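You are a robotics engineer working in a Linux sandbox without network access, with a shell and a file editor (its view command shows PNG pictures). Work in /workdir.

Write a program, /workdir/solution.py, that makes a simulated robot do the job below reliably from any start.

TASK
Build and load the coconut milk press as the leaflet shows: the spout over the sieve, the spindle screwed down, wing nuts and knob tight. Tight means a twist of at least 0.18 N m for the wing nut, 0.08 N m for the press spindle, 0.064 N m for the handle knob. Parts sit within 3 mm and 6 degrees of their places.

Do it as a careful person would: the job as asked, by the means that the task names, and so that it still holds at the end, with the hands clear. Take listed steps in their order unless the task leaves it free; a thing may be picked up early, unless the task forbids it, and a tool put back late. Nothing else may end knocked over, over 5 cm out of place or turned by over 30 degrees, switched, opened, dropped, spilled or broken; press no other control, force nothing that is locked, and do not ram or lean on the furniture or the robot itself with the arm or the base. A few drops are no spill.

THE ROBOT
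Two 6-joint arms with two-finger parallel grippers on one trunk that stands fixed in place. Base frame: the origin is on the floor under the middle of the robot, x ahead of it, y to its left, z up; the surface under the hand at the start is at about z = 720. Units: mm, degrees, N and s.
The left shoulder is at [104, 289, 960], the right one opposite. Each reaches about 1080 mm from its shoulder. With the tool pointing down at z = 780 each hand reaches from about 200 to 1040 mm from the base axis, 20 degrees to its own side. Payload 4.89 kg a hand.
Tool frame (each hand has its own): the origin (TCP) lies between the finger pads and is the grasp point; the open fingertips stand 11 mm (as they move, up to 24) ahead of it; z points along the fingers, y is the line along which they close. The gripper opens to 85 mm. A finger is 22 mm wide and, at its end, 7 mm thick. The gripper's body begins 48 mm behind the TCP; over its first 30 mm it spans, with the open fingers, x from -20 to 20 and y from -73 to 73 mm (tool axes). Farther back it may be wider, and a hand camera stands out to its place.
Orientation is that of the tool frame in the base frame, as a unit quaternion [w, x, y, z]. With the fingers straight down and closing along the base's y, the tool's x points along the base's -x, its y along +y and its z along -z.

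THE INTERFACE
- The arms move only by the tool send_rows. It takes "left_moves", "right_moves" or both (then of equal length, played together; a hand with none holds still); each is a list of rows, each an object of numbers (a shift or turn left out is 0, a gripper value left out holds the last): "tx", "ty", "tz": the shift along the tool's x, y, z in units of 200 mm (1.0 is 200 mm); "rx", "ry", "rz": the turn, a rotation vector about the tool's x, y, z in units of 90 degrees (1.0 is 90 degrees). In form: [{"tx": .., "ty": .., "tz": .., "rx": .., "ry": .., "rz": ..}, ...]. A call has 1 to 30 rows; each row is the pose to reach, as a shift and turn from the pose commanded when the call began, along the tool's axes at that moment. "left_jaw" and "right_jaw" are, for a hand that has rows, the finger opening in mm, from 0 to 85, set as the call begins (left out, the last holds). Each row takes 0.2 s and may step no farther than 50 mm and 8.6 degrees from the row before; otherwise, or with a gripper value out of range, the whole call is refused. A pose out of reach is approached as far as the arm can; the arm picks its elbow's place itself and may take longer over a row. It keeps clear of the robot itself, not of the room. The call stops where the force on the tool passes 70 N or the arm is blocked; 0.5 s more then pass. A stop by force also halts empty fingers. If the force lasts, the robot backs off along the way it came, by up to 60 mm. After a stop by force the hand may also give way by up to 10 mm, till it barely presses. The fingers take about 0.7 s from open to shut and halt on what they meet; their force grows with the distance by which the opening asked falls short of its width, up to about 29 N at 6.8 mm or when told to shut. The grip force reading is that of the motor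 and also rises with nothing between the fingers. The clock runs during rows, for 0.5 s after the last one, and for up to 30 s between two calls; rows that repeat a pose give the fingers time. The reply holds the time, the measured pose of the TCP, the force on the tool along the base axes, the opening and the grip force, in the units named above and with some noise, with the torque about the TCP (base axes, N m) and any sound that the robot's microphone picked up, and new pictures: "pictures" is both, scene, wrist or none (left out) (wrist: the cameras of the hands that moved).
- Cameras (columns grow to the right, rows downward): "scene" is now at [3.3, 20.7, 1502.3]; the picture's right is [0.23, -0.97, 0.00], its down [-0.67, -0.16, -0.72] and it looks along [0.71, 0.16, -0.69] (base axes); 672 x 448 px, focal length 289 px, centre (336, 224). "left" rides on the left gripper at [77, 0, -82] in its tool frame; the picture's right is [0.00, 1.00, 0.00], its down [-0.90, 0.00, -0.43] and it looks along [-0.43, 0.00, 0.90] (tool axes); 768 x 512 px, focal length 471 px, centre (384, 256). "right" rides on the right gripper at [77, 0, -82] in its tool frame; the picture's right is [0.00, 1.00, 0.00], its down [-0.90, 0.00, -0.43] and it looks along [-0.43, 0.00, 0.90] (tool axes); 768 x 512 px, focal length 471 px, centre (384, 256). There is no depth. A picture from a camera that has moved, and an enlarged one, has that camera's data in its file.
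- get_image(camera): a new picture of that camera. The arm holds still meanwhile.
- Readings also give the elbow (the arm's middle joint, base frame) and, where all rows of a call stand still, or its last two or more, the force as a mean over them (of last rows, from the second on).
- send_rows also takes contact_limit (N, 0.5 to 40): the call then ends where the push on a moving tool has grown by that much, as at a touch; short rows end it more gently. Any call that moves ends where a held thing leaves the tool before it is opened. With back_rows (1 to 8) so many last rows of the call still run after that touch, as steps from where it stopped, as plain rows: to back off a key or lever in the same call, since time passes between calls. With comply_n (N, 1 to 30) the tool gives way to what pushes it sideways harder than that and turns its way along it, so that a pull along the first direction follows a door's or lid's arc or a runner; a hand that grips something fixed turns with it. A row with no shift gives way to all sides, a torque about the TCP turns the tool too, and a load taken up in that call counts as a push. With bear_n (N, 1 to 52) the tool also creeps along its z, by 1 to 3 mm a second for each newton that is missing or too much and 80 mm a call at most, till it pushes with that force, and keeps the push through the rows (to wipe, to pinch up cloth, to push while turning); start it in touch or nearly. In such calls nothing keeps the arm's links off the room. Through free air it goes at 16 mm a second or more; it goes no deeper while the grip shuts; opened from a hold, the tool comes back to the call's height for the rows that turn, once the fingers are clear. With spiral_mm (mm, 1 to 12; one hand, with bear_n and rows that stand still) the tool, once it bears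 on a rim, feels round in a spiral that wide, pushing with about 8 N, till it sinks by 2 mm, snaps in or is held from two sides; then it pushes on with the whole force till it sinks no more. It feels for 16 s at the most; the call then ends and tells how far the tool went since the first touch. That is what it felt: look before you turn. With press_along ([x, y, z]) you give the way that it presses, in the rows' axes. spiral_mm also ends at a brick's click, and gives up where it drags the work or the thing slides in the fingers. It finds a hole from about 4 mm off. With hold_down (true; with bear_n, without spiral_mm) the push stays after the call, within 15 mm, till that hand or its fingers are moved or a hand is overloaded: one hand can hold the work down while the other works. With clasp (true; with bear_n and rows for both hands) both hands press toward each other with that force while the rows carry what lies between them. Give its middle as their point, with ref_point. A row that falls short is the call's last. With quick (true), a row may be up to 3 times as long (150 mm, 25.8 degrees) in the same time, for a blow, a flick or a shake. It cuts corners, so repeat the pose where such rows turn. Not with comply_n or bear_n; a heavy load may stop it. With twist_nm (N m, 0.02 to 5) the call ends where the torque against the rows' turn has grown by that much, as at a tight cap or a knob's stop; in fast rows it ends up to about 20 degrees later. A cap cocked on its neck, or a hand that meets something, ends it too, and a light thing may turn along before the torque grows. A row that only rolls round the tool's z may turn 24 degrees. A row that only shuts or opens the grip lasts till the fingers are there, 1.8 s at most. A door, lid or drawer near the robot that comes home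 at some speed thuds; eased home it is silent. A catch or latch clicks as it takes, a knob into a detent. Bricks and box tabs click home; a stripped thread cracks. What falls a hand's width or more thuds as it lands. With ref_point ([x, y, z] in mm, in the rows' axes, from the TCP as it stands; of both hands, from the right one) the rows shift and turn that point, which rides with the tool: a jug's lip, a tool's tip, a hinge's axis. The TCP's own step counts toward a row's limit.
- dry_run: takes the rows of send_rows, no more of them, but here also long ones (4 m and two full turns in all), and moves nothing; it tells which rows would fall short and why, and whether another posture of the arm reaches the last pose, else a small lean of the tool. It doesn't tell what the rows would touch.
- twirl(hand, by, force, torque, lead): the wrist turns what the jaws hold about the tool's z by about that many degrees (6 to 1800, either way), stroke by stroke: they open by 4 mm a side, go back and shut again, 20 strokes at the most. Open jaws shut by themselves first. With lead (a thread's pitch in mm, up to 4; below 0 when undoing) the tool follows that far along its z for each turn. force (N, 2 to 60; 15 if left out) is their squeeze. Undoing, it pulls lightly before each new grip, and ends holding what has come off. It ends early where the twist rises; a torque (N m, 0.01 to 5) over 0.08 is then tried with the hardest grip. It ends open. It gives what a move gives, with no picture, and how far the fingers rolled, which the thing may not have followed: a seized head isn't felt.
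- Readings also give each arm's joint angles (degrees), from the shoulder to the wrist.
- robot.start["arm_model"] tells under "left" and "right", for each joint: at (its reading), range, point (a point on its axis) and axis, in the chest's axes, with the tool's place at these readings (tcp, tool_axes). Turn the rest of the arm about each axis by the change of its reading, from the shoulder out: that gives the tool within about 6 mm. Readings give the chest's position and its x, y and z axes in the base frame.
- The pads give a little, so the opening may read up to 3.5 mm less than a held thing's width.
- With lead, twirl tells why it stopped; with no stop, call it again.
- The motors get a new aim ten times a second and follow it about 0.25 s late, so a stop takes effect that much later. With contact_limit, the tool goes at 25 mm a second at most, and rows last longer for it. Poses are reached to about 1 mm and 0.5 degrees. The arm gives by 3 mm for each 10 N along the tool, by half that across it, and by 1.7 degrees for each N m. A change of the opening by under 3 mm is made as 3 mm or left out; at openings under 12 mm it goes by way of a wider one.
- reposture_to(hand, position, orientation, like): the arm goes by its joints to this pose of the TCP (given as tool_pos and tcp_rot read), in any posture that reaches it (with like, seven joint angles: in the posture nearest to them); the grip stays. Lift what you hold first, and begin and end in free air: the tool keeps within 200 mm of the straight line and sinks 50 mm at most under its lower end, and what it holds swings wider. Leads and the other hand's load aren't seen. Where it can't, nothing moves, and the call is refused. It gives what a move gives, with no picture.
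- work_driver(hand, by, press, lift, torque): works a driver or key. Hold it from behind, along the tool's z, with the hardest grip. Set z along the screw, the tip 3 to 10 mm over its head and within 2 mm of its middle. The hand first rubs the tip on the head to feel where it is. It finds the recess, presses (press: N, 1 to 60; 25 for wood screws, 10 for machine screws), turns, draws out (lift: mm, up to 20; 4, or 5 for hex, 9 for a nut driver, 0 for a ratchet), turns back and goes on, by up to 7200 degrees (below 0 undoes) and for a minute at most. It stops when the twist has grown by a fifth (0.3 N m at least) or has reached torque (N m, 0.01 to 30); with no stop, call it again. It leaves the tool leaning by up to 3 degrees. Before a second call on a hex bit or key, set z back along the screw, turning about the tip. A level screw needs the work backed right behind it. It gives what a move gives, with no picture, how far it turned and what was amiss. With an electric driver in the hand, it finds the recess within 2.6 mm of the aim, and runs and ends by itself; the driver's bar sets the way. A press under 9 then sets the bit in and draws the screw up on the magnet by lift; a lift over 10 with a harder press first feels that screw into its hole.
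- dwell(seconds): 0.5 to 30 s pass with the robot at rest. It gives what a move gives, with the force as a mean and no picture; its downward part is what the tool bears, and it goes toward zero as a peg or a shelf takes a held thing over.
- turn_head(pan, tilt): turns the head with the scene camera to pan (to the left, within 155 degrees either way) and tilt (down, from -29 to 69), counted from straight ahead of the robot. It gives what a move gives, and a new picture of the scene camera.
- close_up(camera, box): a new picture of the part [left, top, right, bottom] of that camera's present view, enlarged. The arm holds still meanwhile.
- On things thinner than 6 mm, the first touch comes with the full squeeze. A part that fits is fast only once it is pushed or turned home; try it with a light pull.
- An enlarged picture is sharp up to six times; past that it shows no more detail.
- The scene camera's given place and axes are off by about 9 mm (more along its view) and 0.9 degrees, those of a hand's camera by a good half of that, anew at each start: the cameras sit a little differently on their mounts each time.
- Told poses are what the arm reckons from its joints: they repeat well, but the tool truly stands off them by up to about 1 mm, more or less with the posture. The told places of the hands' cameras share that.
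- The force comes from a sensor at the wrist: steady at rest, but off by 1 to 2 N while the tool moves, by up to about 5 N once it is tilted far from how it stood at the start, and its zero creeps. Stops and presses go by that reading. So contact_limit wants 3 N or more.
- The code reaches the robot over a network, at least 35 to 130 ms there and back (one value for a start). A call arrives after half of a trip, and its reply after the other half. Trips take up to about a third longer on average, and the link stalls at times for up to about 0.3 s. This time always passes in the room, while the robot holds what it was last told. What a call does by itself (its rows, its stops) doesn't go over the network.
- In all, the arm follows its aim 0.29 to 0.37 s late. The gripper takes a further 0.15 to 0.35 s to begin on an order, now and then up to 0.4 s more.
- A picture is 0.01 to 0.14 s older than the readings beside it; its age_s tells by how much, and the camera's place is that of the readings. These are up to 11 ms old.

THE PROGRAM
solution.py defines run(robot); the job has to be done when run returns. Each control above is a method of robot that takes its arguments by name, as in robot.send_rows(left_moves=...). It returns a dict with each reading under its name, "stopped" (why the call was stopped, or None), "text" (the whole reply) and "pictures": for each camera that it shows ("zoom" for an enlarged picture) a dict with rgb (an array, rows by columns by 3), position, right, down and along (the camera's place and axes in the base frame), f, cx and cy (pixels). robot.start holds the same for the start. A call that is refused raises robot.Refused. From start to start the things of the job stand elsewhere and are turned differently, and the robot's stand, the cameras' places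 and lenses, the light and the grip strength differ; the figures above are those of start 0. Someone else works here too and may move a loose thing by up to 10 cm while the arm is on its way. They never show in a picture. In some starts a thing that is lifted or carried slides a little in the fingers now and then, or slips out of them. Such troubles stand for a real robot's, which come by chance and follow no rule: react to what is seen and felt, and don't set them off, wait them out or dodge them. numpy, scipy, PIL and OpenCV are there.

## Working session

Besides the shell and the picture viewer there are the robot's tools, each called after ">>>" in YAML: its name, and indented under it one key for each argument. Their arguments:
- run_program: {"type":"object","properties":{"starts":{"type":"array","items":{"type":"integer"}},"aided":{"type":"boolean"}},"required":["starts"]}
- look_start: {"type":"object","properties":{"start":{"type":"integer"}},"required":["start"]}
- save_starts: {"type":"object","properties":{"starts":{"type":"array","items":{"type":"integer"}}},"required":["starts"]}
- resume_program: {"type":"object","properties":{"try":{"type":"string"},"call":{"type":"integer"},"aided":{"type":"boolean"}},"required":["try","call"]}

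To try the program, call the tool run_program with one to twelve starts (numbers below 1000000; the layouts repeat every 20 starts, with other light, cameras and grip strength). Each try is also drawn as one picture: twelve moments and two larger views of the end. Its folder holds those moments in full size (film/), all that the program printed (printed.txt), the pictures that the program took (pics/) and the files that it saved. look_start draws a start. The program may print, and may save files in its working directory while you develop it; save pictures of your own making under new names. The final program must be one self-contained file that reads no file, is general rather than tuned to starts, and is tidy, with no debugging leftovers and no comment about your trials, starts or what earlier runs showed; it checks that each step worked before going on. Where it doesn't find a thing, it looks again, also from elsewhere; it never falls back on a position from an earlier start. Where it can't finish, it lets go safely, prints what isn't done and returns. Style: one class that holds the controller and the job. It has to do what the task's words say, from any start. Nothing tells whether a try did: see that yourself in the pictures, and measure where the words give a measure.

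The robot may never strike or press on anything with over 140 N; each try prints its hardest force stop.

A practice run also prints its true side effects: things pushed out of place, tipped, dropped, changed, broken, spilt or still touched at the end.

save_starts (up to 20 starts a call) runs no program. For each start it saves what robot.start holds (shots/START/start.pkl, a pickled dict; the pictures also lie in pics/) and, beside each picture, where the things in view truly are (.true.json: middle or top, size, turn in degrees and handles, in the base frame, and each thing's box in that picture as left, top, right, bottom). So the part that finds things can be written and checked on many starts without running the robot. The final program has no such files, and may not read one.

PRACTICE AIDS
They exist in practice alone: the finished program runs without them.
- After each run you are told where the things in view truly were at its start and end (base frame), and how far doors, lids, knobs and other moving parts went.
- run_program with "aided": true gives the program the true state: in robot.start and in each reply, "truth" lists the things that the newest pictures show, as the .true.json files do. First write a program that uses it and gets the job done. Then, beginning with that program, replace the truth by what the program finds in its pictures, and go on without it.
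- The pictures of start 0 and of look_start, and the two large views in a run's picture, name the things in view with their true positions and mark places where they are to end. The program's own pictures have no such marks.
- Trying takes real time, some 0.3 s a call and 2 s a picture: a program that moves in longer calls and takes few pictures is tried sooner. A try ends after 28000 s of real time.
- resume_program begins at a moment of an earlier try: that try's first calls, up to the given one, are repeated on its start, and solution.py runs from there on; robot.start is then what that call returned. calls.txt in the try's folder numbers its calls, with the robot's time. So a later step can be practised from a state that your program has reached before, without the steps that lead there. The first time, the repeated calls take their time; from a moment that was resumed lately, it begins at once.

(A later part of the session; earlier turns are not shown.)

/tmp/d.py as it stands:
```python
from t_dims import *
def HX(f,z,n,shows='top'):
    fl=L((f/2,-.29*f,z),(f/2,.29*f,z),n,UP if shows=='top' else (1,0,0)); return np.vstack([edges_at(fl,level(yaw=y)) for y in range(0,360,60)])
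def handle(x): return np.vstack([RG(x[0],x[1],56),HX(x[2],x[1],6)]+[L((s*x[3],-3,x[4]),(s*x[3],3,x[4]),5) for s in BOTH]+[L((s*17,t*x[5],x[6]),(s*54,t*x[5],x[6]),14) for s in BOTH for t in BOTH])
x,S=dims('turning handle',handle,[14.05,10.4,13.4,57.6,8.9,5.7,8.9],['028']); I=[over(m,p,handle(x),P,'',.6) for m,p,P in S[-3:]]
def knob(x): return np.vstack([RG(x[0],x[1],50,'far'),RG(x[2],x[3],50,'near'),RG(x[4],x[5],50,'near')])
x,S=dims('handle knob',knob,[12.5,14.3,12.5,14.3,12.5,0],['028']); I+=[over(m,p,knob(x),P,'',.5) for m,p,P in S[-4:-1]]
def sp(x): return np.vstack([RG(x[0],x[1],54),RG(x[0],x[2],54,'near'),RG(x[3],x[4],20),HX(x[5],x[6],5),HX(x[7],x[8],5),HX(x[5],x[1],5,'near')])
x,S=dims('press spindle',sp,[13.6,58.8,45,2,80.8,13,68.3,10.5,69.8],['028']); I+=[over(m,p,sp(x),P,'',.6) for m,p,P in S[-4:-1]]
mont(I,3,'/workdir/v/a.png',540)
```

```bash
cd /workdir; wc -l dev/src/*.py; cat dev/src/a.py dev/src/b.py
```

```text
   83 dev/src/a.py
  245 dev/src/b.py
  216 dev/src/c.py
  133 dev/src/d.py
  607 dev/src/e.py
 1284 total
"""Builds and loads the coconut milk press.

Every part is found by fitting a model of its edges to pictures of the hand cameras, measured again in
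the fingers, set down under a force limit and checked in a further picture. Threads are turned until
the wrist feels the twist asked for. Units: mm, degrees, N; poses are 4 x 4 matrices in the base frame,
and a point of a picture is the complex number column + row * 1j.
"""
import itertools
from types import SimpleNamespace as Record

import cv2
import numpy as np
from numpy.linalg import inv, norm
from scipy.optimize import least_squares
from scipy.spatial import cKDTree
from scipy.spatial.transform import Rotation

TABLE = 720.0
TRAY_FLOOR = 4.0
UP = np.array([0.0, 0.0, 1.0])
BOTH = (-1, 1)
SIDES = {'left': 1, 'right': -1}


# ---------------------------------------------------------------------------------------------- poses

def unit(vector):
    return vector / norm(vector)


def wrap(angle, period=360.0):
    return (angle + period / 2) % period - period / 2


def sine(angle):
    return np.sin(np.radians(angle))


def frame(position=(0, 0, 0), turn=(0, 0, 0)):
    """The pose with this position and rotation vector."""
    pose = np.eye(4)
    pose[:3, :3] = Rotation.from_rotvec(turn, degrees=True).as_matrix()
    pose[:3, 3] = position
    return pose


def level(x=0.0, y=0.0, z=0.0, yaw=0.0):
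    return frame((x, y, z), (0, 0, yaw))


def raised(pose, height):
    return level(z=height) @ pose


def turn_of(pose):
    return Rotation.from_matrix(pose[:3, :3]).as_rotvec(degrees=True)


def yaw_of(pose):
    return np.degrees(np.arctan2(-pose[0, 1], pose[1, 1]))


def tilt_of(pose):
    return np.degrees(np.arccos(np.clip(pose[2, 2], -1, 1)))


def apart(one, other):
    """The level distance between two poses."""
    return norm(one[:2, 3] - other[:2, 3])


def carry(pose, points):
    return points @ pose[:3, :3].T + pose[:3, 3]


def lattice(*axes):
    return np.array(np.meshgrid(*axes, indexing='ij'), float).reshape(len(axes), -1).T


def ticks(half_range, step):
    return np.arange(-(half_range // step), half_range // step + 1) * step


# --------------------------------------------------------------------------------------------- shapes
# Edges are rows of point, tangent, the side from which they show, and how far beside the point they
# show on a round rod. Solids are upright prisms with a rounded rectangle as their outline: rows of x, y,
# yaw, two half lengths, radius, wall, bottom and top.

def ring(radius, z, x=0.0, y=0.0, shows='top'):
    """A level circle that shows from the top, or only on its near or far side."""
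    count = int(np.clip(4 * radius, 20, 90))
    angles = (np.arange(count) + 0.5) * 2 * np.pi / count
    outward = np.c_[np.cos(angles), np.sin(angles), np.zeros(count)]
    facing = {'top': 0 * outward + UP, 'near': outward, 'far': -outward}[shows]
    return np.c_[outward * radius + (x, y, z), np.cross(UP, outward), facing, np.zeros(count)]


def line(start, end, facing=UP, beside=0.0, gap=1.3):
    start, end = np.array(start, float), np.array(end, float)
    count = int(np.clip(norm(end - start) / gap, 5, 35))
    shares = (np.arange(count)[:, None] + 0.5) / count
    return np.c_[start + shares * (end - start), np.tile(np.r_[unit(end - start), facing, beside], (count, 1))]


def rod(start, end, radius):
    return np.vstack([line(start, end, beside=side * radius) for side in BOTH])


def rectangle(a, b, z, corner=0.0):
    return np.vstack([line((corner - a, s * b, z), (a - corner, s * b, z)) for s in BOTH]
                     + [line((s * a, corner - b, z), (s * a, b - corner, z)) for s in BOTH])


def hexagon(across_flats, z, shows='top'):
    flat = line((across_flats / 2, -0.29 * across_flats, z), (across_flats / 2, 0.29 * across_flats, z),
                UP if shows == 'top' else (1, 0, 0))
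    return np.vstack([edges_at(flat, level(yaw=yaw)) for yaw in range(0, 360, 60)])


def edges_at(edges, pose):
    turn = pose[:3, :3].T
    return np.c_[carry(pose, edges[:, :3]), edges[:, 3:6] @ turn, edges[:, 6:9] @ turn, edges[:, 9]]


def outline(edges, eye):
    """The edges with those of rods set where the eye sees them."""
    side, radius = np.cross(edges[:, 3:6], eye - edges[:, :3]), edges[:, 9:]
    points = edges[:, :3] + radius * side / np.sqrt(((side ** 2).sum(1, keepdims=True) - radius ** 2).clip(1))
    return np.c_[points, edges[:, 3:9], 0 * radius]


def solid(radius, top, a=0.0, b=0.0, x=0.0, y=0.0, wall=1e4, bottom=0.0):
    return np.array([[x, y, 0.0, a, b, radius, wall, bottom, top]])


def solids_at(solids, pose):
    moved = solids.copy()
    moved[:, :2] = carry(pose, solids[:, :3] * (1, 1, 0))[:, :2]
    moved[:, 2] += yaw_of(pose)
    moved[:, 7:] += pose[2, 3]
    return moved


def outside(points, solids):
    """How far each point lies outside the outline of each solid, seen from above."""
    x, y, yaw, a, b, radius = solids.T[:6]
    local = (points[..., :1] - x + 1j * (points[..., 1:2] - y)) * np.exp(-1j * np.radians(yaw))
    dx, dy = abs(local.real) - a, abs(local.imag) - b
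    return np.hypot(dx.clip(0), dy.clip(0)) + np.maximum(dx, dy).clip(None, 0) - radius


def needed_rise(points, solids, beside, above):
    """How far the points have to rise to pass beside or above all solids by these margins."""
    points = points[points[:, 2] < solids[:, 8].max() + above]
    distance = outside(points, solids)
    close = np.maximum(distance, -solids[:, 6] - distance) < beside
    return np.max(solids[:, 8] + above - points[:, 2:], where=close, initial=0.0)


def in_sight(edges, solids, eye):
    """The edges that no solid hides from the eye."""
    shown = np.ones(len(edges), bool)
    points = edges[:, :3]
    for one in solids:
        wall, bottom, top = one[6:]
        heights = np.linspace(np.maximum(points[:, 2], bottom), top, 12)
        rays = points + (eye - points) * ((heights - points[:, 2]) / (eye[2] - points[:, 2]))[..., None]
        distance = outside(rays, one[None])[..., 0]
        shown &= (points[:, 2] > top - 3) | (distance.min(0) > -1) | (distance.max(0) < 1 - wall)
    return edges[shown]


def tip_reach(opening):
    """How far the fingertips stand ahead of the TCP."""
    return np.interp(opening, (0, 12, 25, 40, 56, 70, 85), (24.2, 24.5, 23.9, 22.7, 20.0, 16.6, 11.0))


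def block(*bounds):
    return lattice(*(np.linspace(low, high, int((high - low) / 8) + 2) for low, high in bounds))


def finger_points(opening, side):
    tip, pad = tip_reach(opening), opening / 2
    return np.vstack([block((-11, 11), (pad, pad + 7), (tip - 9, tip)),
                      block((-11, 11), (pad, pad + 14), (tip - 39, tip - 9)),
                      block((-20, 20), (pad + 8, 63 + opening / 8.5), (-90, -15))]) * (1, side, 1)


def hand_points(opening):
    """Points all over the gripper and its camera, in the tool's frame."""
    return np.vstack([finger_points(opening, side) for side in BOTH]
                     + [block((-20, 20), (-45, 45), (-56, -48)), block((-54, 98), (-16, 16), (-98, -83)),
                        block((-38, 38), (-38, 38), (-110, -102)), block((-38, 38), (-38, 38), (-165, -160))])


def grip(width, tips, squeeze=0.0, yaws=range(0, 360, 15), spots=((0, 0),)):
    """A way to hold a part: the height of the fingertips over its foot, the headings that the hand may
    have, and where it may stand, across and along its closing line, from the part's axis."""
    opening = min(width + 10, 85)
    return Record(width=width, tips=tips, squeeze=squeeze, open=opening,
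                  stances=[level(yaw=yaw) @ level(*spot) for spot in spots for yaw in yaws],
                  points=np.vstack([hand_points(opening)] + [finger_points(width, side) for side in BOTH]))


def holding(way, lean):
    """The tool's pose over a stance of a grip, leaning about its closing line."""
    height = way.tips + 11 * abs(sine(lean)) + 4 * sine(90 - lean)
    return frame((0, 0, height), (0, 180 - lean, 0)) @ level(z=4 - tip_reach(way.width))


def shape(rings, solids, tint, probe, lines=(), period=0, **more):
    """A kind of thing. Its rings are round about its axis; its tint shows on the probe, a circle given as
    radius and height; it looks the same after a turn by period, which is 0 for a round thing."""
    edges, solids = np.vstack([*rings, *lines]), np.vstack(solids)
    hull = np.vstack([edges[:, :3], edges[:, :3] * (1, 1, 0)])
    return Record(**{**dict(rings=np.vstack(rings), edges=edges, solids=solids, hull=hull, tint=tint,
                            probe=ring(*probe)[:, :3], period=period, height=solids[:, 8].max(),
                            support=0.45, roughness=0.3, mark=None, count=1, entry=0.0, fall=0.0, play=0.0,
                            high_grip=None, push=None, thread=None), **more})


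def thread(pitch, twist, snug, opening):
    """A thread of six turns. The running down ends at the twist snug, the tightening at twist (N m).
    With this opening the fingers swing back clear of the part."""
    return Record(pitch=pitch, turns=6, twist=twist, snug=snug, open=opening)


# Tints: bounds of log(red / green), log(blue / green) and brightness.
TEAL = ((-2.0, -0.13), (-0.22, 0.25), (20, 256))
WHITE = ((-0.25, 0.15), (-0.25, 0.2), (70, 256))
STEEL = ((-0.4, 0.15), (-0.25, 0.3), (35, 256))
ORANGE = ((0.1, 1.2), (-2.0, -0.08), (60, 256))
BLUE = ((-1.8, -0.1), (0.1, 1.2), (40, 256))
BROWN = ((0.03, 0.8), (-1.0, 0.08), (15, 256))
RED = ((0.12, 2.5), (-0.4, 0.3), (20, 256))
BRASS = ((-0.1, 0.7), (-2.5, 0.03), (25, 256))
BLACK = ((-0.35, 0.25), (-0.25, 0.35), (0, 80))

POSTS = (-88.0, 88.0)
STAND = shape(
    rings=[ring(58.2, 61.6), ring(54.7, 61.6)],
    lines=[ring(27.8, 16.8, y=-96), ring(24.2, 16.8, y=-96), rectangle(115, 60, 55.7)]
    + [ring(radius, z, x=x) for x in POSTS for radius, z in ((7.1, 164.9), (3.0, 194.9))],
    solids=[solid(0, 58, 115, 60), solid(0, 14, 115, 40, y=-100), solid(58, 62, wall=3),
            solid(27.5, 17, y=-96, wall=3)]
    + [solid(radius, top, x=x) for x in POSTS for radius, top in ((7, 165), (4, 195))],
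    tint=BROWN, probe=(40, 58), period=360, support=0.5)
TRAY = Record(edges=rectangle(137.3, 149.8, 9.5, corner=25), solids=solid(12, 12, 125.5, 138, wall=5))
HOLDER = solid(16, 22)

# entry: how far a part slides into its place; fall: how far over its place it may be let go, where the
# fingers can't follow it in; play: how far it may be set off the middle of what takes it; high_grip: a
# way to shift it where the proper grip is blocked; push: where shut fingers press to drag it.
BEAKER = shape(
    rings=[ring(27.6, 36), ring(24.15, 36), ring(22.2, 0, shows='near')], solids=[solid(27.6, 36, wall=3.4)],
    tint=WHITE, probe=(25.9, 36), hand='left', entry=3, play=1,
    grip=grip(54, 18, squeeze=49), high_grip=grip(6, 22, spots=((0, 25.5),)))
SIEVE = shape(
    rings=[ring(29.1, 21), ring(19.35, 21), ring(29.1, 14.2, shows='near')], solids=[solid(29, 21, wall=9.7)],
    tint=ORANGE, probe=(24, 21), hand='left', entry=14, fall=4,
    grip=grip(57.6, 12.5, squeeze=52))
SPOUT = rod((0, -56, 12), (0, -85, 11.2), 5)
PAN = shape(
    rings=[ring(52.1, 26.1), ring(48.8, 26.1)], mark=SPOUT,
    lines=[SPOUT, SPOUT] + [edges_at(rectangle(3.7, 3, 14), level(yaw=yaw) @ level(45)) for yaw in range(45, 360, 90)],
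    solids=[solid(52.1, 26, wall=3.3), solid(5, 17, b=15, y=-68, bottom=6)],
    tint=STEEL, probe=(50.5, 26), period=360, support=0.4, hand='left', entry=4, play=1,
    grip=grip(4, 9, yaws=[s * yaw for s in BOTH for yaw in (22, 68, 90, 112, 158)], spots=((0, 50.5), (0, -50.5))))
DISH = shape(
    rings=[ring(40.6, 18.8), ring(38.4, 18.8), ring(40.3, 0, shows='near')], solids=[solid(40.6, 19, wall=2.2)],
    tint=BLUE, probe=(39.5, 19), hand='left', entry=22, fall=18,
    grip=grip(80.8, 12.5, squeeze=74), high_grip=grip(3.8, 9, spots=((0, 38.8),)), push=grip(0, 5))
CYLINDER = shape(
    rings=[ring(36.2, 66), ring(33, 66), ring(36.2, 0, shows='near')], solids=[solid(36.2, 66, wall=3.2)],
    tint=STEEL, probe=(34.6, 66), hand='left', entry=17, play=1,
    grip=grip(72, 44, squeeze=65), high_grip=grip(5, 50, spots=((0, 33.7),)))
BUNDLE = shape(
    rings=[ring(27.65, 25.1, shows='far'), ring(27.8, 4.8, shows='near'), ring(6.3, 36.5)],
    solids=[solid(28, 36)], tint=WHITE, probe=(14, 33), support=0.3, roughness=0.9,
    hand='left', entry=66, fall=62, play=2.5, grip=grip(55.6, 16, squeeze=52), push=grip(0, 36))
PLUNGER = shape(
    rings=[ring(32.2, 7.4), ring(10.7, 39.3), ring(31.8, 0, shows='near')], solids=[solid(32, 8), solid(11, 40)],
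    tint=BROWN, probe=(24, 7.5), hand='right', entry=30, fall=10,
    grip=grip(22, 28, squeeze=15), push=grip(0, 40))
BEAM = shape(
    rings=[ring(6.55, 15.4)], lines=[rectangle(104.9, 14.9, 15.3)] + [ring(4.7, 15.3, x=x) for x in POSTS],
    solids=[solid(0, 16, 105, 15)], tint=RED, probe=(11, 16), period=180, hand='right', entry=30,
    grip=grip(30, 2.5, yaws=(0, 180), spots=((0, 0), (-50, 0), (50, 0))), high_grip=grip(30, 10, yaws=(0, 180)))
NUT = shape(
    rings=[ring(8.55, 9.65), ring(4.3, 9.65)],
    lines=[line((s * x0, t * 1.9, z0), (s * x1, t * 1.9, z1)) for s in BOTH for t in BOTH
           for x0, z0, x1, z1 in ((6.5, 11, 10.5, 19), (11.5, 19.6, 17, 19.6))],
    solids=[solid(8.5, 10), solid(2, 21, a=17, bottom=4)], tint=STEEL, probe=(6.4, 10), period=180, count=2,
    hand='right', entry=6.5, thread=thread(1.25, twist=0.3, snug=0.1, opening=48),
    grip=grip(16.7, 2, yaws=(0, 180)), high_grip=grip(4, 11.5, yaws=(0, 180)))
SPINDLE = shape(
    rings=[ring(13.6, 58.8), ring(13.6, 45, shows='near'), ring(2, 80.8)],
    lines=[hexagon(13, 68.2), hexagon(10.5, 69.8), hexagon(13, 58.8, shows='near')],
    solids=[solid(13.6, 59, bottom=45), solid(7.4, 70), solid(3, 81)], tint=BRASS, probe=(10.8, 59), period=60,
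    support=0.35, hand='right', grip=grip(26.8, 46), entry=27.5, thread=thread(1.75, twist=0.15, snug=0.08, opening=37))
HANDLE = shape(
    rings=[ring(14, 10.8)],
    lines=[hexagon(13.6, 10.8)] + [line((s * 57.8, -3, 9), (s * 57.8, 3, 9)) for s in BOTH]
    + [line((s * 17, t * 5.9, 7.8), (s * 54, t * 5.9, 7.8), gap=2.6) for s in BOTH for t in BOTH],
    solids=[solid(14, 11), solid(6, 10, a=52)], tint=RED, probe=(11, 11), period=180, hand='right', entry=22,
    grip=grip(28.2, 2, yaws=(0, 180)), high_grip=grip(11.4, 4.5, yaws=(0, 180), spots=((-30, 0), (30, 0), (-46, 0), (46, 0))))
KNOB = shape(
    rings=[ring(12.6, 13.75), ring(12.9, 1.1, shows='near')], solids=[solid(13, 18)], tint=BLACK, probe=(9, 16),
    support=0.35, hand='right', entry=5, thread=thread(1.0, twist=0.12, snug=0.08, opening=36),
    grip=grip(25.4, 2), high_grip=grip(25.4, 9))

# The leaflet's steps: the part, its place in the stand's frame, and the step that it is centred on.
STEPS = [Record(name=name, part=part, place=level(*place), base=base) for name, part, place, base in (
    ('catch beaker', BEAKER, (0, -96, 14), None),
    ('milk sieve', SIEVE, (0, -96, 36), 'catch beaker'),
    ('drip pan', PAN, (0, 0, 58), None),
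    ('strainer dish', DISH, (0, 0, 62), 'drip pan'),
    ('press cylinder', CYLINDER, (0, 0, 67), 'strainer dish'),
    ('coconut bundle', BUNDLE, (0, 0, 67), 'press cylinder'),
    ('plunger', PLUNGER, (0, 0, 103), 'press cylinder'),
    ('cross beam', BEAM, (0, 0, 165), None),
    ('first wing nut', NUT, (POSTS[0], 0, 181), None),
    ('second wing nut', NUT, (POSTS[1], 0, 181), None),
    ('press spindle', SPINDLE, (0, 0, 143.3), 'cross beam'),
    ('turning handle', HANDLE, (0, 0, 202.8), 'press spindle'),
    ('handle knob', KNOB, (0, 0, 214), 'press spindle'))]
```

```bash
cd /workdir; cat dev/src/c.py dev/src/d.py
```

```text
# --------------------------------------------------------------------------------------------- vision

def camera_of(shot, mount=np.eye(4)):
    """The camera of a picture; mount is the correction of its told pose."""
    told = np.eye(4)
    told[:3] = np.c_[shot['right'], shot['down'], shot['along'], shot['position']]
    told = frame(told[:3, 3], turn_of(told))
    return Record(told=told, pose=told @ mount, f=shot['f'], centre=shot['cx'] + 1j * shot['cy'],
                  free=np.ones(shot['rgb'].shape[:2], np.uint8))


def develop(shot, mount=np.eye(4)):
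    """A picture with its camera and the places and directions of the edges in it."""
    picture = camera_of(shot, mount)
    picture.rgb = cv2.GaussianBlur(shot['rgb'].astype(np.float32), (0, 0), 1.0)
    tensor = ((cv2.Sobel(picture.rgb, -1, 1, 0) + 1j * cv2.Sobel(picture.rgb, -1, 0, 1)) ** 2).sum(2)
    strength, normal = np.sqrt(abs(tensor)).astype(np.float32), np.exp(0.5j * np.angle(tensor))
    rows, columns = np.indices(strength.shape)
    pixel = columns + 1j * rows
    ahead, behind = (cv2.remap(strength, at.real.astype(np.float32), at.imag.astype(np.float32), cv2.INTER_LINEAR)
                     for at in (pixel + normal, pixel - normal))
    grain = max(np.median(strength), 1.0)
    crest = (strength > ahead) & (strength > behind) & (strength > 2.5 * grain)
    strength, ahead, behind, picture.normals = strength[crest], ahead[crest], behind[crest], normal[crest]
    summit = (ahead - behind) / (2 * (2 * strength - ahead - behind))
    picture.spots = pixel[crest] + (0.5 + 0.5j) + picture.normals * summit
    picture.weights = strength ** 2 / (strength ** 2 + (4 * grain) ** 2)
    picture.tree = cKDTree(np.c_[picture.spots.real, picture.spots.imag])
    picture.field = np.zeros((*crest.shape, 1), np.complex64)
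    picture.field[crest, 0] = picture.weights * picture.normals ** 2
    return picture


def project(picture, points, pose=None):
    pose = picture.pose if pose is None else pose
    seen = (points - pose[:3, 3]) @ pose[:3, :3]
    return picture.centre + picture.f * (seen[..., 0] + 1j * seen[..., 1]) / np.maximum(seen[..., 2], 10.0)


def pixels_per_mm(picture, point):
    return picture.f / max((point - picture.pose[:3, 3]) @ picture.pose[:3, 2], 50.0)


def sample(image, pixels):
    """The values of an image at these points, and whether each point lies within it."""
    rows, columns = image.shape[:2]
    inside = (abs(pixels.real - columns / 2) < columns / 2 - 3) & (abs(pixels.imag - rows / 2) < rows / 2 - 3)
    pixels = np.where(inside, pixels, 0)
    return image[pixels.imag.astype(int), pixels.real.astype(int)], inside


def blank_out(picture, points):
    """Marks the part of a picture that a body with these points covers."""
    pixels = project(picture, points)
    cv2.fillConvexPoly(picture.free, cv2.convexHull(np.c_[pixels.real, pixels.imag].astype(np.int32)), 0)


def has_tint(colours, tint):
    red, green, blue = np.moveaxis(np.log(colours + 5), -1, 0)
    values = red - green, blue - green, colours.max(-1)
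    return np.all([(low < value) & (value < high) for value, (low, high) in zip(values, tint)], axis=0)


def trace(picture, edges, shifts=np.zeros(3)):
    """Where the edges lie in a picture, their normals there, which of them show, and which face the camera."""
    points = edges[:, :3] + shifts[..., None, :]
    pixels = project(picture, points)
    normals = 1j * (project(picture, points + 0.1 * edges[:, 3:6]) - pixels)
    free, inside = sample(picture.free, pixels)
    facing = ((picture.pose[:3, 3] - points) * edges[:, 6:9]).sum(-1) > 0
    return pixels, normals / np.maximum(abs(normals), 1e-9), facing & inside & (free > 0), facing


def agreement(picture, edges, pose, turns, shifts, step):
    """How well the picture's edges agree with the model, to within step, for each turn and each shift."""
    blur = max(0.6 * step * pixels_per_mm(picture, pose[:3, 3]), 1.0)
    field = cv2.GaussianBlur(picture.field.view(np.float32), (0, 0), blur).view(np.complex64)[..., 0] * 2.5 * blur
    edges, scores = edges[::1 + len(edges) // 120], []
    for turn in turns:
        turned = outline(edges_at(edges, pose @ frame(turn=turn)), picture.pose[:3, 3])
        for some in np.array_split(shifts @ pose[:3, :3].T, 1 + len(shifts) // 4000):
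            pixels, normals, shown, facing = trace(picture, turned, some)
            along = (sample(field, pixels)[0] * normals.conj() ** 2).real.clip(-0.3, 1)
            scores.append(np.where(shown, along, 0.2 * facing).sum(-1) / (facing.sum(-1) + 1))
    return np.concatenate(scores).reshape(len(turns), -1)


def search(picture, edges, pose, shift, turn, step=None):
    """Yields likely poses within these shifts along, and turns about, the axes of the given one."""
    lever = np.radians(np.percentile(norm(edges[:, :2], axis=1), 90))
    ranges = np.r_[shift, np.multiply(turn, lever)]
    step = step or max(np.max(shift) / 8, 1.5)
    shifts, turns = (lattice(*(ticks(half, step) for half in three)) for three in (ranges[:3], ranges[3:]))
    scores = agreement(picture, edges, pose, turns / lever, shifts, step)
    while scores.max() > -1:
        best_turn, best_shift = np.unravel_index(scores.argmax(), scores.shape)
        found, finer = pose @ frame(shifts[best_shift], turns[best_turn] / lever), np.minimum(ranges, step)
        if step * pixels_per_mm(picture, found[:3, 3]) > 4:
            found = next(search(picture, edges, found, finer[:3], finer[3:] / lever, step / 2))
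        yield found
        scores[np.ix_(norm(turns - turns[best_turn], axis=1) < 4.5 * step,
                      norm(shifts - shifts[best_shift], axis=1) < 2.5 * step)] = -1


def home_in(picture, edges, pose, shift, turn):
    return next(search(picture, edges, pose, shift, turn))


def match(picture, edges, pose, reach):
    """Pairs each point of the model with a like edge of the picture within reach (in pixels)."""
    edges = outline(edges, (inv(pose) @ picture.pose)[:3, 3])
    pixels, normals, shown, facing = trace(picture, edges_at(edges, pose))
    distance, near = picture.tree.query(np.c_[pixels.real, pixels.imag], k=12)
    crosswise = normals.conj()[:, None]
    across = ((picture.spots[near] - pixels[:, None]) * crosswise).real
    alike = (abs((picture.normals[near] * crosswise).real) > 0.9) & (distance < reach + 1) & shown[:, None]
    merit = alike * picture.weights[near] * (1 - (across / reach) ** 2).clip(0)
    paired = merit.any(1)
    best = near[np.arange(len(near)), merit.argmax(1)][paired]
    return Record(picture=picture, points=edges[paired, :3], normals=normals[paired], spots=picture.spots[best],
                  weights=picture.weights[best], support=merit.max(1).sum() / max(shown.sum(), facing.sum() / 2 + 1))


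def misfit(pairs, pose, camera=None):
    pixels = project(pairs.picture, carry(pose, pairs.points), camera)
    return pairs.weights * ((pixels - pairs.spots) * pairs.normals.conj()).real


def solve(residuals, values):
    return least_squares(residuals, values, loss='soft_l1', f_scale=0.4, max_nfev=15).x


def fit(picture, edges, guess, spread, roughness=0.3):
    """The pose near the guess that fits best, and the share of the edges that the picture bears out.
    spread tells how far each of the three shifts and three turns may be off; 0 holds it."""
    spread, values = np.array(spread, float), np.zeros(6)
    fine = max(1.3, roughness * pixels_per_mm(picture, guess[:3, 3]))

    def moved(by):
        return guess @ frame(by[:3] * spread[:3], by[3:] * spread[3:])

    for reach in (fine + 3, fine + 1.5, fine + 0.5, fine):
        pairs = match(picture, edges, moved(values), reach)
        values = solve(lambda by: np.r_[misfit(pairs, moved(by)), by], values)
    return moved(values), match(picture, edges, moved(values), fine).support


def best_of(fits):
    return max(fits, key=lambda one: one[1])


def measure(picture, part, expected, shift, turn, axes=None):
    """The pose of a part and its support. The part is taken to be at the expected height and tilt unless
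    a pose within the ranges fits clearly better; these hold along the given axes, else along its own."""
    axes = expected if axes is None else axes
    inner, twist = inv(axes) @ expected, 3 if part.period else 0

    def fitted(guess, free):
        return fit(picture, part.edges, guess, (2, 2, 2 * free, free, free, twist), part.roughness)

    guesses = itertools.islice(search(picture, edges_at(part.edges, inner), axes, shift, turn), 4)
    pose, support = best_of(fitted(guess @ inner, 1) for guess in guesses)
    off = inv(expected) @ pose
    flat = expected @ level(off[0, 3], off[1, 3], 0, yaw_of(off))
    sight = inv(flat) @ picture.pose[:, 3]
    flat = flat @ level(*(-off[2, 3] * sight[:2] / (sight[2] - part.height)))
    nearby = home_in(picture, part.edges, expected, (3, 3, 0), (0, 0, 2 * twist))
    plain, bonus = [fitted(guess, 0) for guess in (expected, nearby, flat)], (0.14, 0.12, 0.08)
    return max(zip(plain + [(pose, support)], bonus + (0,)), key=lambda one: one[0][1] + one[1])[0]


def detect(picture, part, middle, radius, floor_at):
    """The poses of all things of a kind that stand within radius of middle, the surest first."""
    step = max(norm(part.rings[0, :2]) / 10, 2.5)
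    shifts = lattice(ticks(radius, step), ticks(radius, step), [0])
    shifts = shifts[sample(picture.free, project(picture, carry(middle, shifts) + part.probe[0, 2] * UP))[1]]
    scores = agreement(picture, part.rings[::1 + len(part.rings) // 45], middle, [(0, 0, 0)], shifts, step)[0]
    found = []
    for _ in range(30):
        best = scores.argmax()
        if scores[best] < 0.25 or len(found) >= part.count + 3:
            break
        scores[norm(shifts - shifts[best], axis=1) < 12] = 0
        pose = home_in(picture, part.rings, middle @ frame(shifts[best]), (step, step, 0), (0, 0, 0))
        colours, inside = sample(picture.rgb, project(picture, carry(pose, part.probe)))
        if inside.any() and has_tint(np.median(colours[inside], axis=0), part.tint):
            pose[2, 3] = floor_at(pose)
            guesses = itertools.islice(search(picture, part.edges, pose, (3, 3, 0), (0, 0, part.period / 2)), 5)
            fits = (fit(picture, part.edges, guess, (2, 2, 0, 0, 0, 3 if part.period else 0)) for guess in guesses)
            marked = (one for one in fits if part.mark is None or match(picture, part.mark, one[0], 1.5).support > 0.3)
            found += itertools.islice(marked, 1)
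    return [pose for pose, support in sorted(found, key=lambda one: -one[1]) if support >= part.support]


def calibrate(pictures, edges, poses):
    """From pictures of one thing and its pose in each: its true pose and the camera's mount."""
    first, values = level(*poses[0][:2, 3], TABLE, yaw_of(poses[0])), np.zeros(9)
    leeway = np.array([10, 10, 10, 1.2, 1.2, 1.2])

    def unpack(by):
        return first @ level(by[0], by[1], 0, by[2]), frame(by[3:6], by[6:])

    def residuals(by):
        thing, mount = unpack(by)
        return np.concatenate([misfit(one, thing, one.picture.told @ mount) for one in pairs] + [by[3:] / leeway])

    for reach in (2, 2, 3, 2, 1.5, 1.3):
        pairs = [match(picture, edges, pose, reach) for picture, pose in zip(pictures, poses)]
        values = solve(residuals, solve(residuals, values))
        pose, mount = unpack(values)
        poses = [pose] * len(pictures)
        for picture in pictures:
            picture.pose = picture.told @ mount
    return pose, mount, min(one.support for one in pairs)


# ------------------------------------------------------------------------------------------ kinematics

ROLL_LIMIT = 166.0
GIVE = 0.3    # mm that the hand and its fingers give sideways for each newton
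LEANS = (0, -6, 6, -12, 12, -18, 18, -24, 24, -30, 30, -36, 36, -42)


def describe_arm(name, start):
    """The measures of an arm and the state that is kept for it."""
    model = start['arm_model'][name]
    points, axes = np.array(model['point']), np.array(model['axis'])
    span = sum(norm(np.cross(points[b] - points[a], axes[1])) for a, b in ((1, 3), (3, 4)))
    return Record(name=name, base=points[0] + start['chest position'], span=span,
                  side=(points[5] - points[0]) @ axes[1], link=abs((points[6] - points[5]) @ axes[5]),
                  hand=abs((model['tcp'] - points[5]) @ axes[6]), camera=camera_of(start['pictures'][name]),
                  home=frame((560, 560 * SIDES[name], 1080), (0, 180, 0)), mount=np.eye(4), held=None, parked=False)


def wrist(arm, position, axis):
    """For a tool at this position and along this axis: the direction of the last link, and by how much
    the arm could still stretch."""
    centre = position - arm.hand * axis - arm.base
    bearing = np.arctan2(centre[1], centre[0]) - np.arcsin(arm.side / np.hypot(*centre[:2]))
    hinge = np.array([-np.sin(bearing), np.cos(bearing), 0])
    link = unit(np.cross(axis, hinge))
    return link, arm.span - norm(np.cross(centre - arm.link * link, hinge))


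def posture(arm, pose):
    """The angle of the last joint at a tool pose, and by how much the arm could still stretch."""
    link, slack = wrist(arm, pose[:3, 3], pose[:3, 2])
    return np.degrees(np.arctan2(link @ pose[:3, 1], -link @ pose[:3, 0])), slack


def tool_pose(arm, position, axis, roll):
    link, _ = wrist(arm, position, axis)
    pose = frame(position)
    pose[:3, :3] = np.c_[-link, np.cross(link, axis), axis]
    return pose @ level(yaw=roll)


def path(arm, start, goal, step):
    """Poses along the straight line to the goal, near enough for rows, with the last joint in its range."""
    rolls = posture(arm, start)[0], posture(arm, goal)[0]
    count = int(norm(goal[:3, 3] - start[:3, 3]) / step) + 1
    while True:
        shares = np.linspace(0, 1, count + 1)
        mixed = start + shares[:, None, None] * (goal - start)
        poses = [tool_pose(arm, pose[:3, 3], unit(pose[:3, 2]), roll)
                 for pose, roll in zip(mixed, np.interp(shares, (0, 1), rolls))]
        turn = max(norm(turn_of(inv(one) @ other)) for one, other in zip(poses, poses[1:]))
        if turn < 8.3:
            return poses[1:]
        count = max(count + 1, int(count * turn / 8.3))


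def outward_of(arm, pose):
    return unit((pose[:3, 3] - arm.base) * (1, 1, 0))


def viewpoint(arm, target, distance, roll, aside=0.0):
    """The least leaning tool pose from which the target shows above the fingers in the camera's picture."""
    seen_at = arm.eye[:3, 3] + distance * unit(arm.eye[:3, :3] @ (aside, -0.15, 1))
    for lean in range(0, 45, 3):
        axis = outward_of(arm, target) * sine(lean) - UP * sine(90 - lean)
        pose = tool_pose(arm, target[:3, 3] - distance * axis, axis, roll)
        pose[:3, 3] = target[:3, 3] - pose[:3, :3] @ seen_at
        if posture(arm, pose)[1] > 25:
            break
    return pose


def strain(arm, pose, way, solids, fall=0.0):
    """How awkward a tool pose is for a grip; endless where it is blocked or can't be reached from above."""
    roll, slack = posture(arm, pose)
    if abs(roll) > ROLL_LIMIT or min(slack, posture(arm, raised(pose, max(975 - pose[2, 3], 45)))[1]) < 4:
        return np.inf
    points = carry(pose, way.points)
    rise = needed_rise(points, solids, 2.5, 1.5)
    if rise > fall:
        return np.inf
    return abs(roll) / 20 + sum(6 for margin in (6, 12) if needed_rise(points, solids, margin, 1.5) > rise + 2)


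def plan_carry(arm, part, way, pose, places, solids):
    """The easiest way to take a part from its pose to one of the places: the tool's pose in the part's
    frame and the index of the place. None if there is no way."""
    known = {}

    def strain_at(tool, fall):
        key = (tool.round(2) + 0.0).tobytes()
        if key not in known:
            known[key] = strain(arm, tool, way, solids, fall)
        return known[key]

    least, best = np.inf, None
    for lean, stance in itertools.product(LEANS, way.stances):
        hold = stance @ holding(way, lean)
        cost = max(-lean, 1.7 * lean) + (0 if part is PAN else apart(stance, np.eye(4)) / 5)
        cost += strain_at(pose @ hold, 0.0) if cost < least else 0
        for index, place in enumerate(places):
            if cost >= least:
                break
            total = cost + strain_at(place @ hold, part.fall)
            if total < least:
                least, best = total, (hold, index)
    return best


def stance(plan, heading, height):
    """The tool's pose in a plan for turning."""
    return plan.axis @ level(z=height + 0.3, yaw=heading) @ plan.hold


def plan_turning(arms, part, place, solids):
    """The arm that turns a threaded part best, the frame whose z it turns about, the tool's pose in that
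    frame, and the first and last heading of a stroke. An arm that is short of reach slants that axis a
    little, or leans the tool and makes shorter strokes. None if there is no way."""
    way = part.grip
    for (slant, lean), arm in itertools.product(((0, 0), (3, 0), (0, 18), (6, 0), (0, 26), (9, 0), (0, 34)), arms):
        pivot = level(z=way.tips + 4)
        axis = (level(*place[:3, 3]) @ raised(pivot, 26 * sine(slant))
                @ frame(turn=slant * np.cross(outward_of(arm, place), UP)) @ inv(pivot))
        hold = holding(way, lean)
        yaws = posture(arm, axis @ holding(way, 0))[0] + np.arange(160, -161, -5)
        free = [strain(arm, axis @ level(yaw=yaw) @ hold, way, solids) < np.inf for yaw in yaws]
        runs = [[yaw for yaw, _ in run] for good, run in itertools.groupby(zip(yaws, free), lambda one: one[1]) if good]
        run = max(runs, key=len, default=[0])
        if run[0] - run[-1] >= (185 if part is NUT else 100):
            return Record(arm=arm, axis=axis, hold=hold, first=run[0], last=run[-1], upright=lean == 0)
    return None
```

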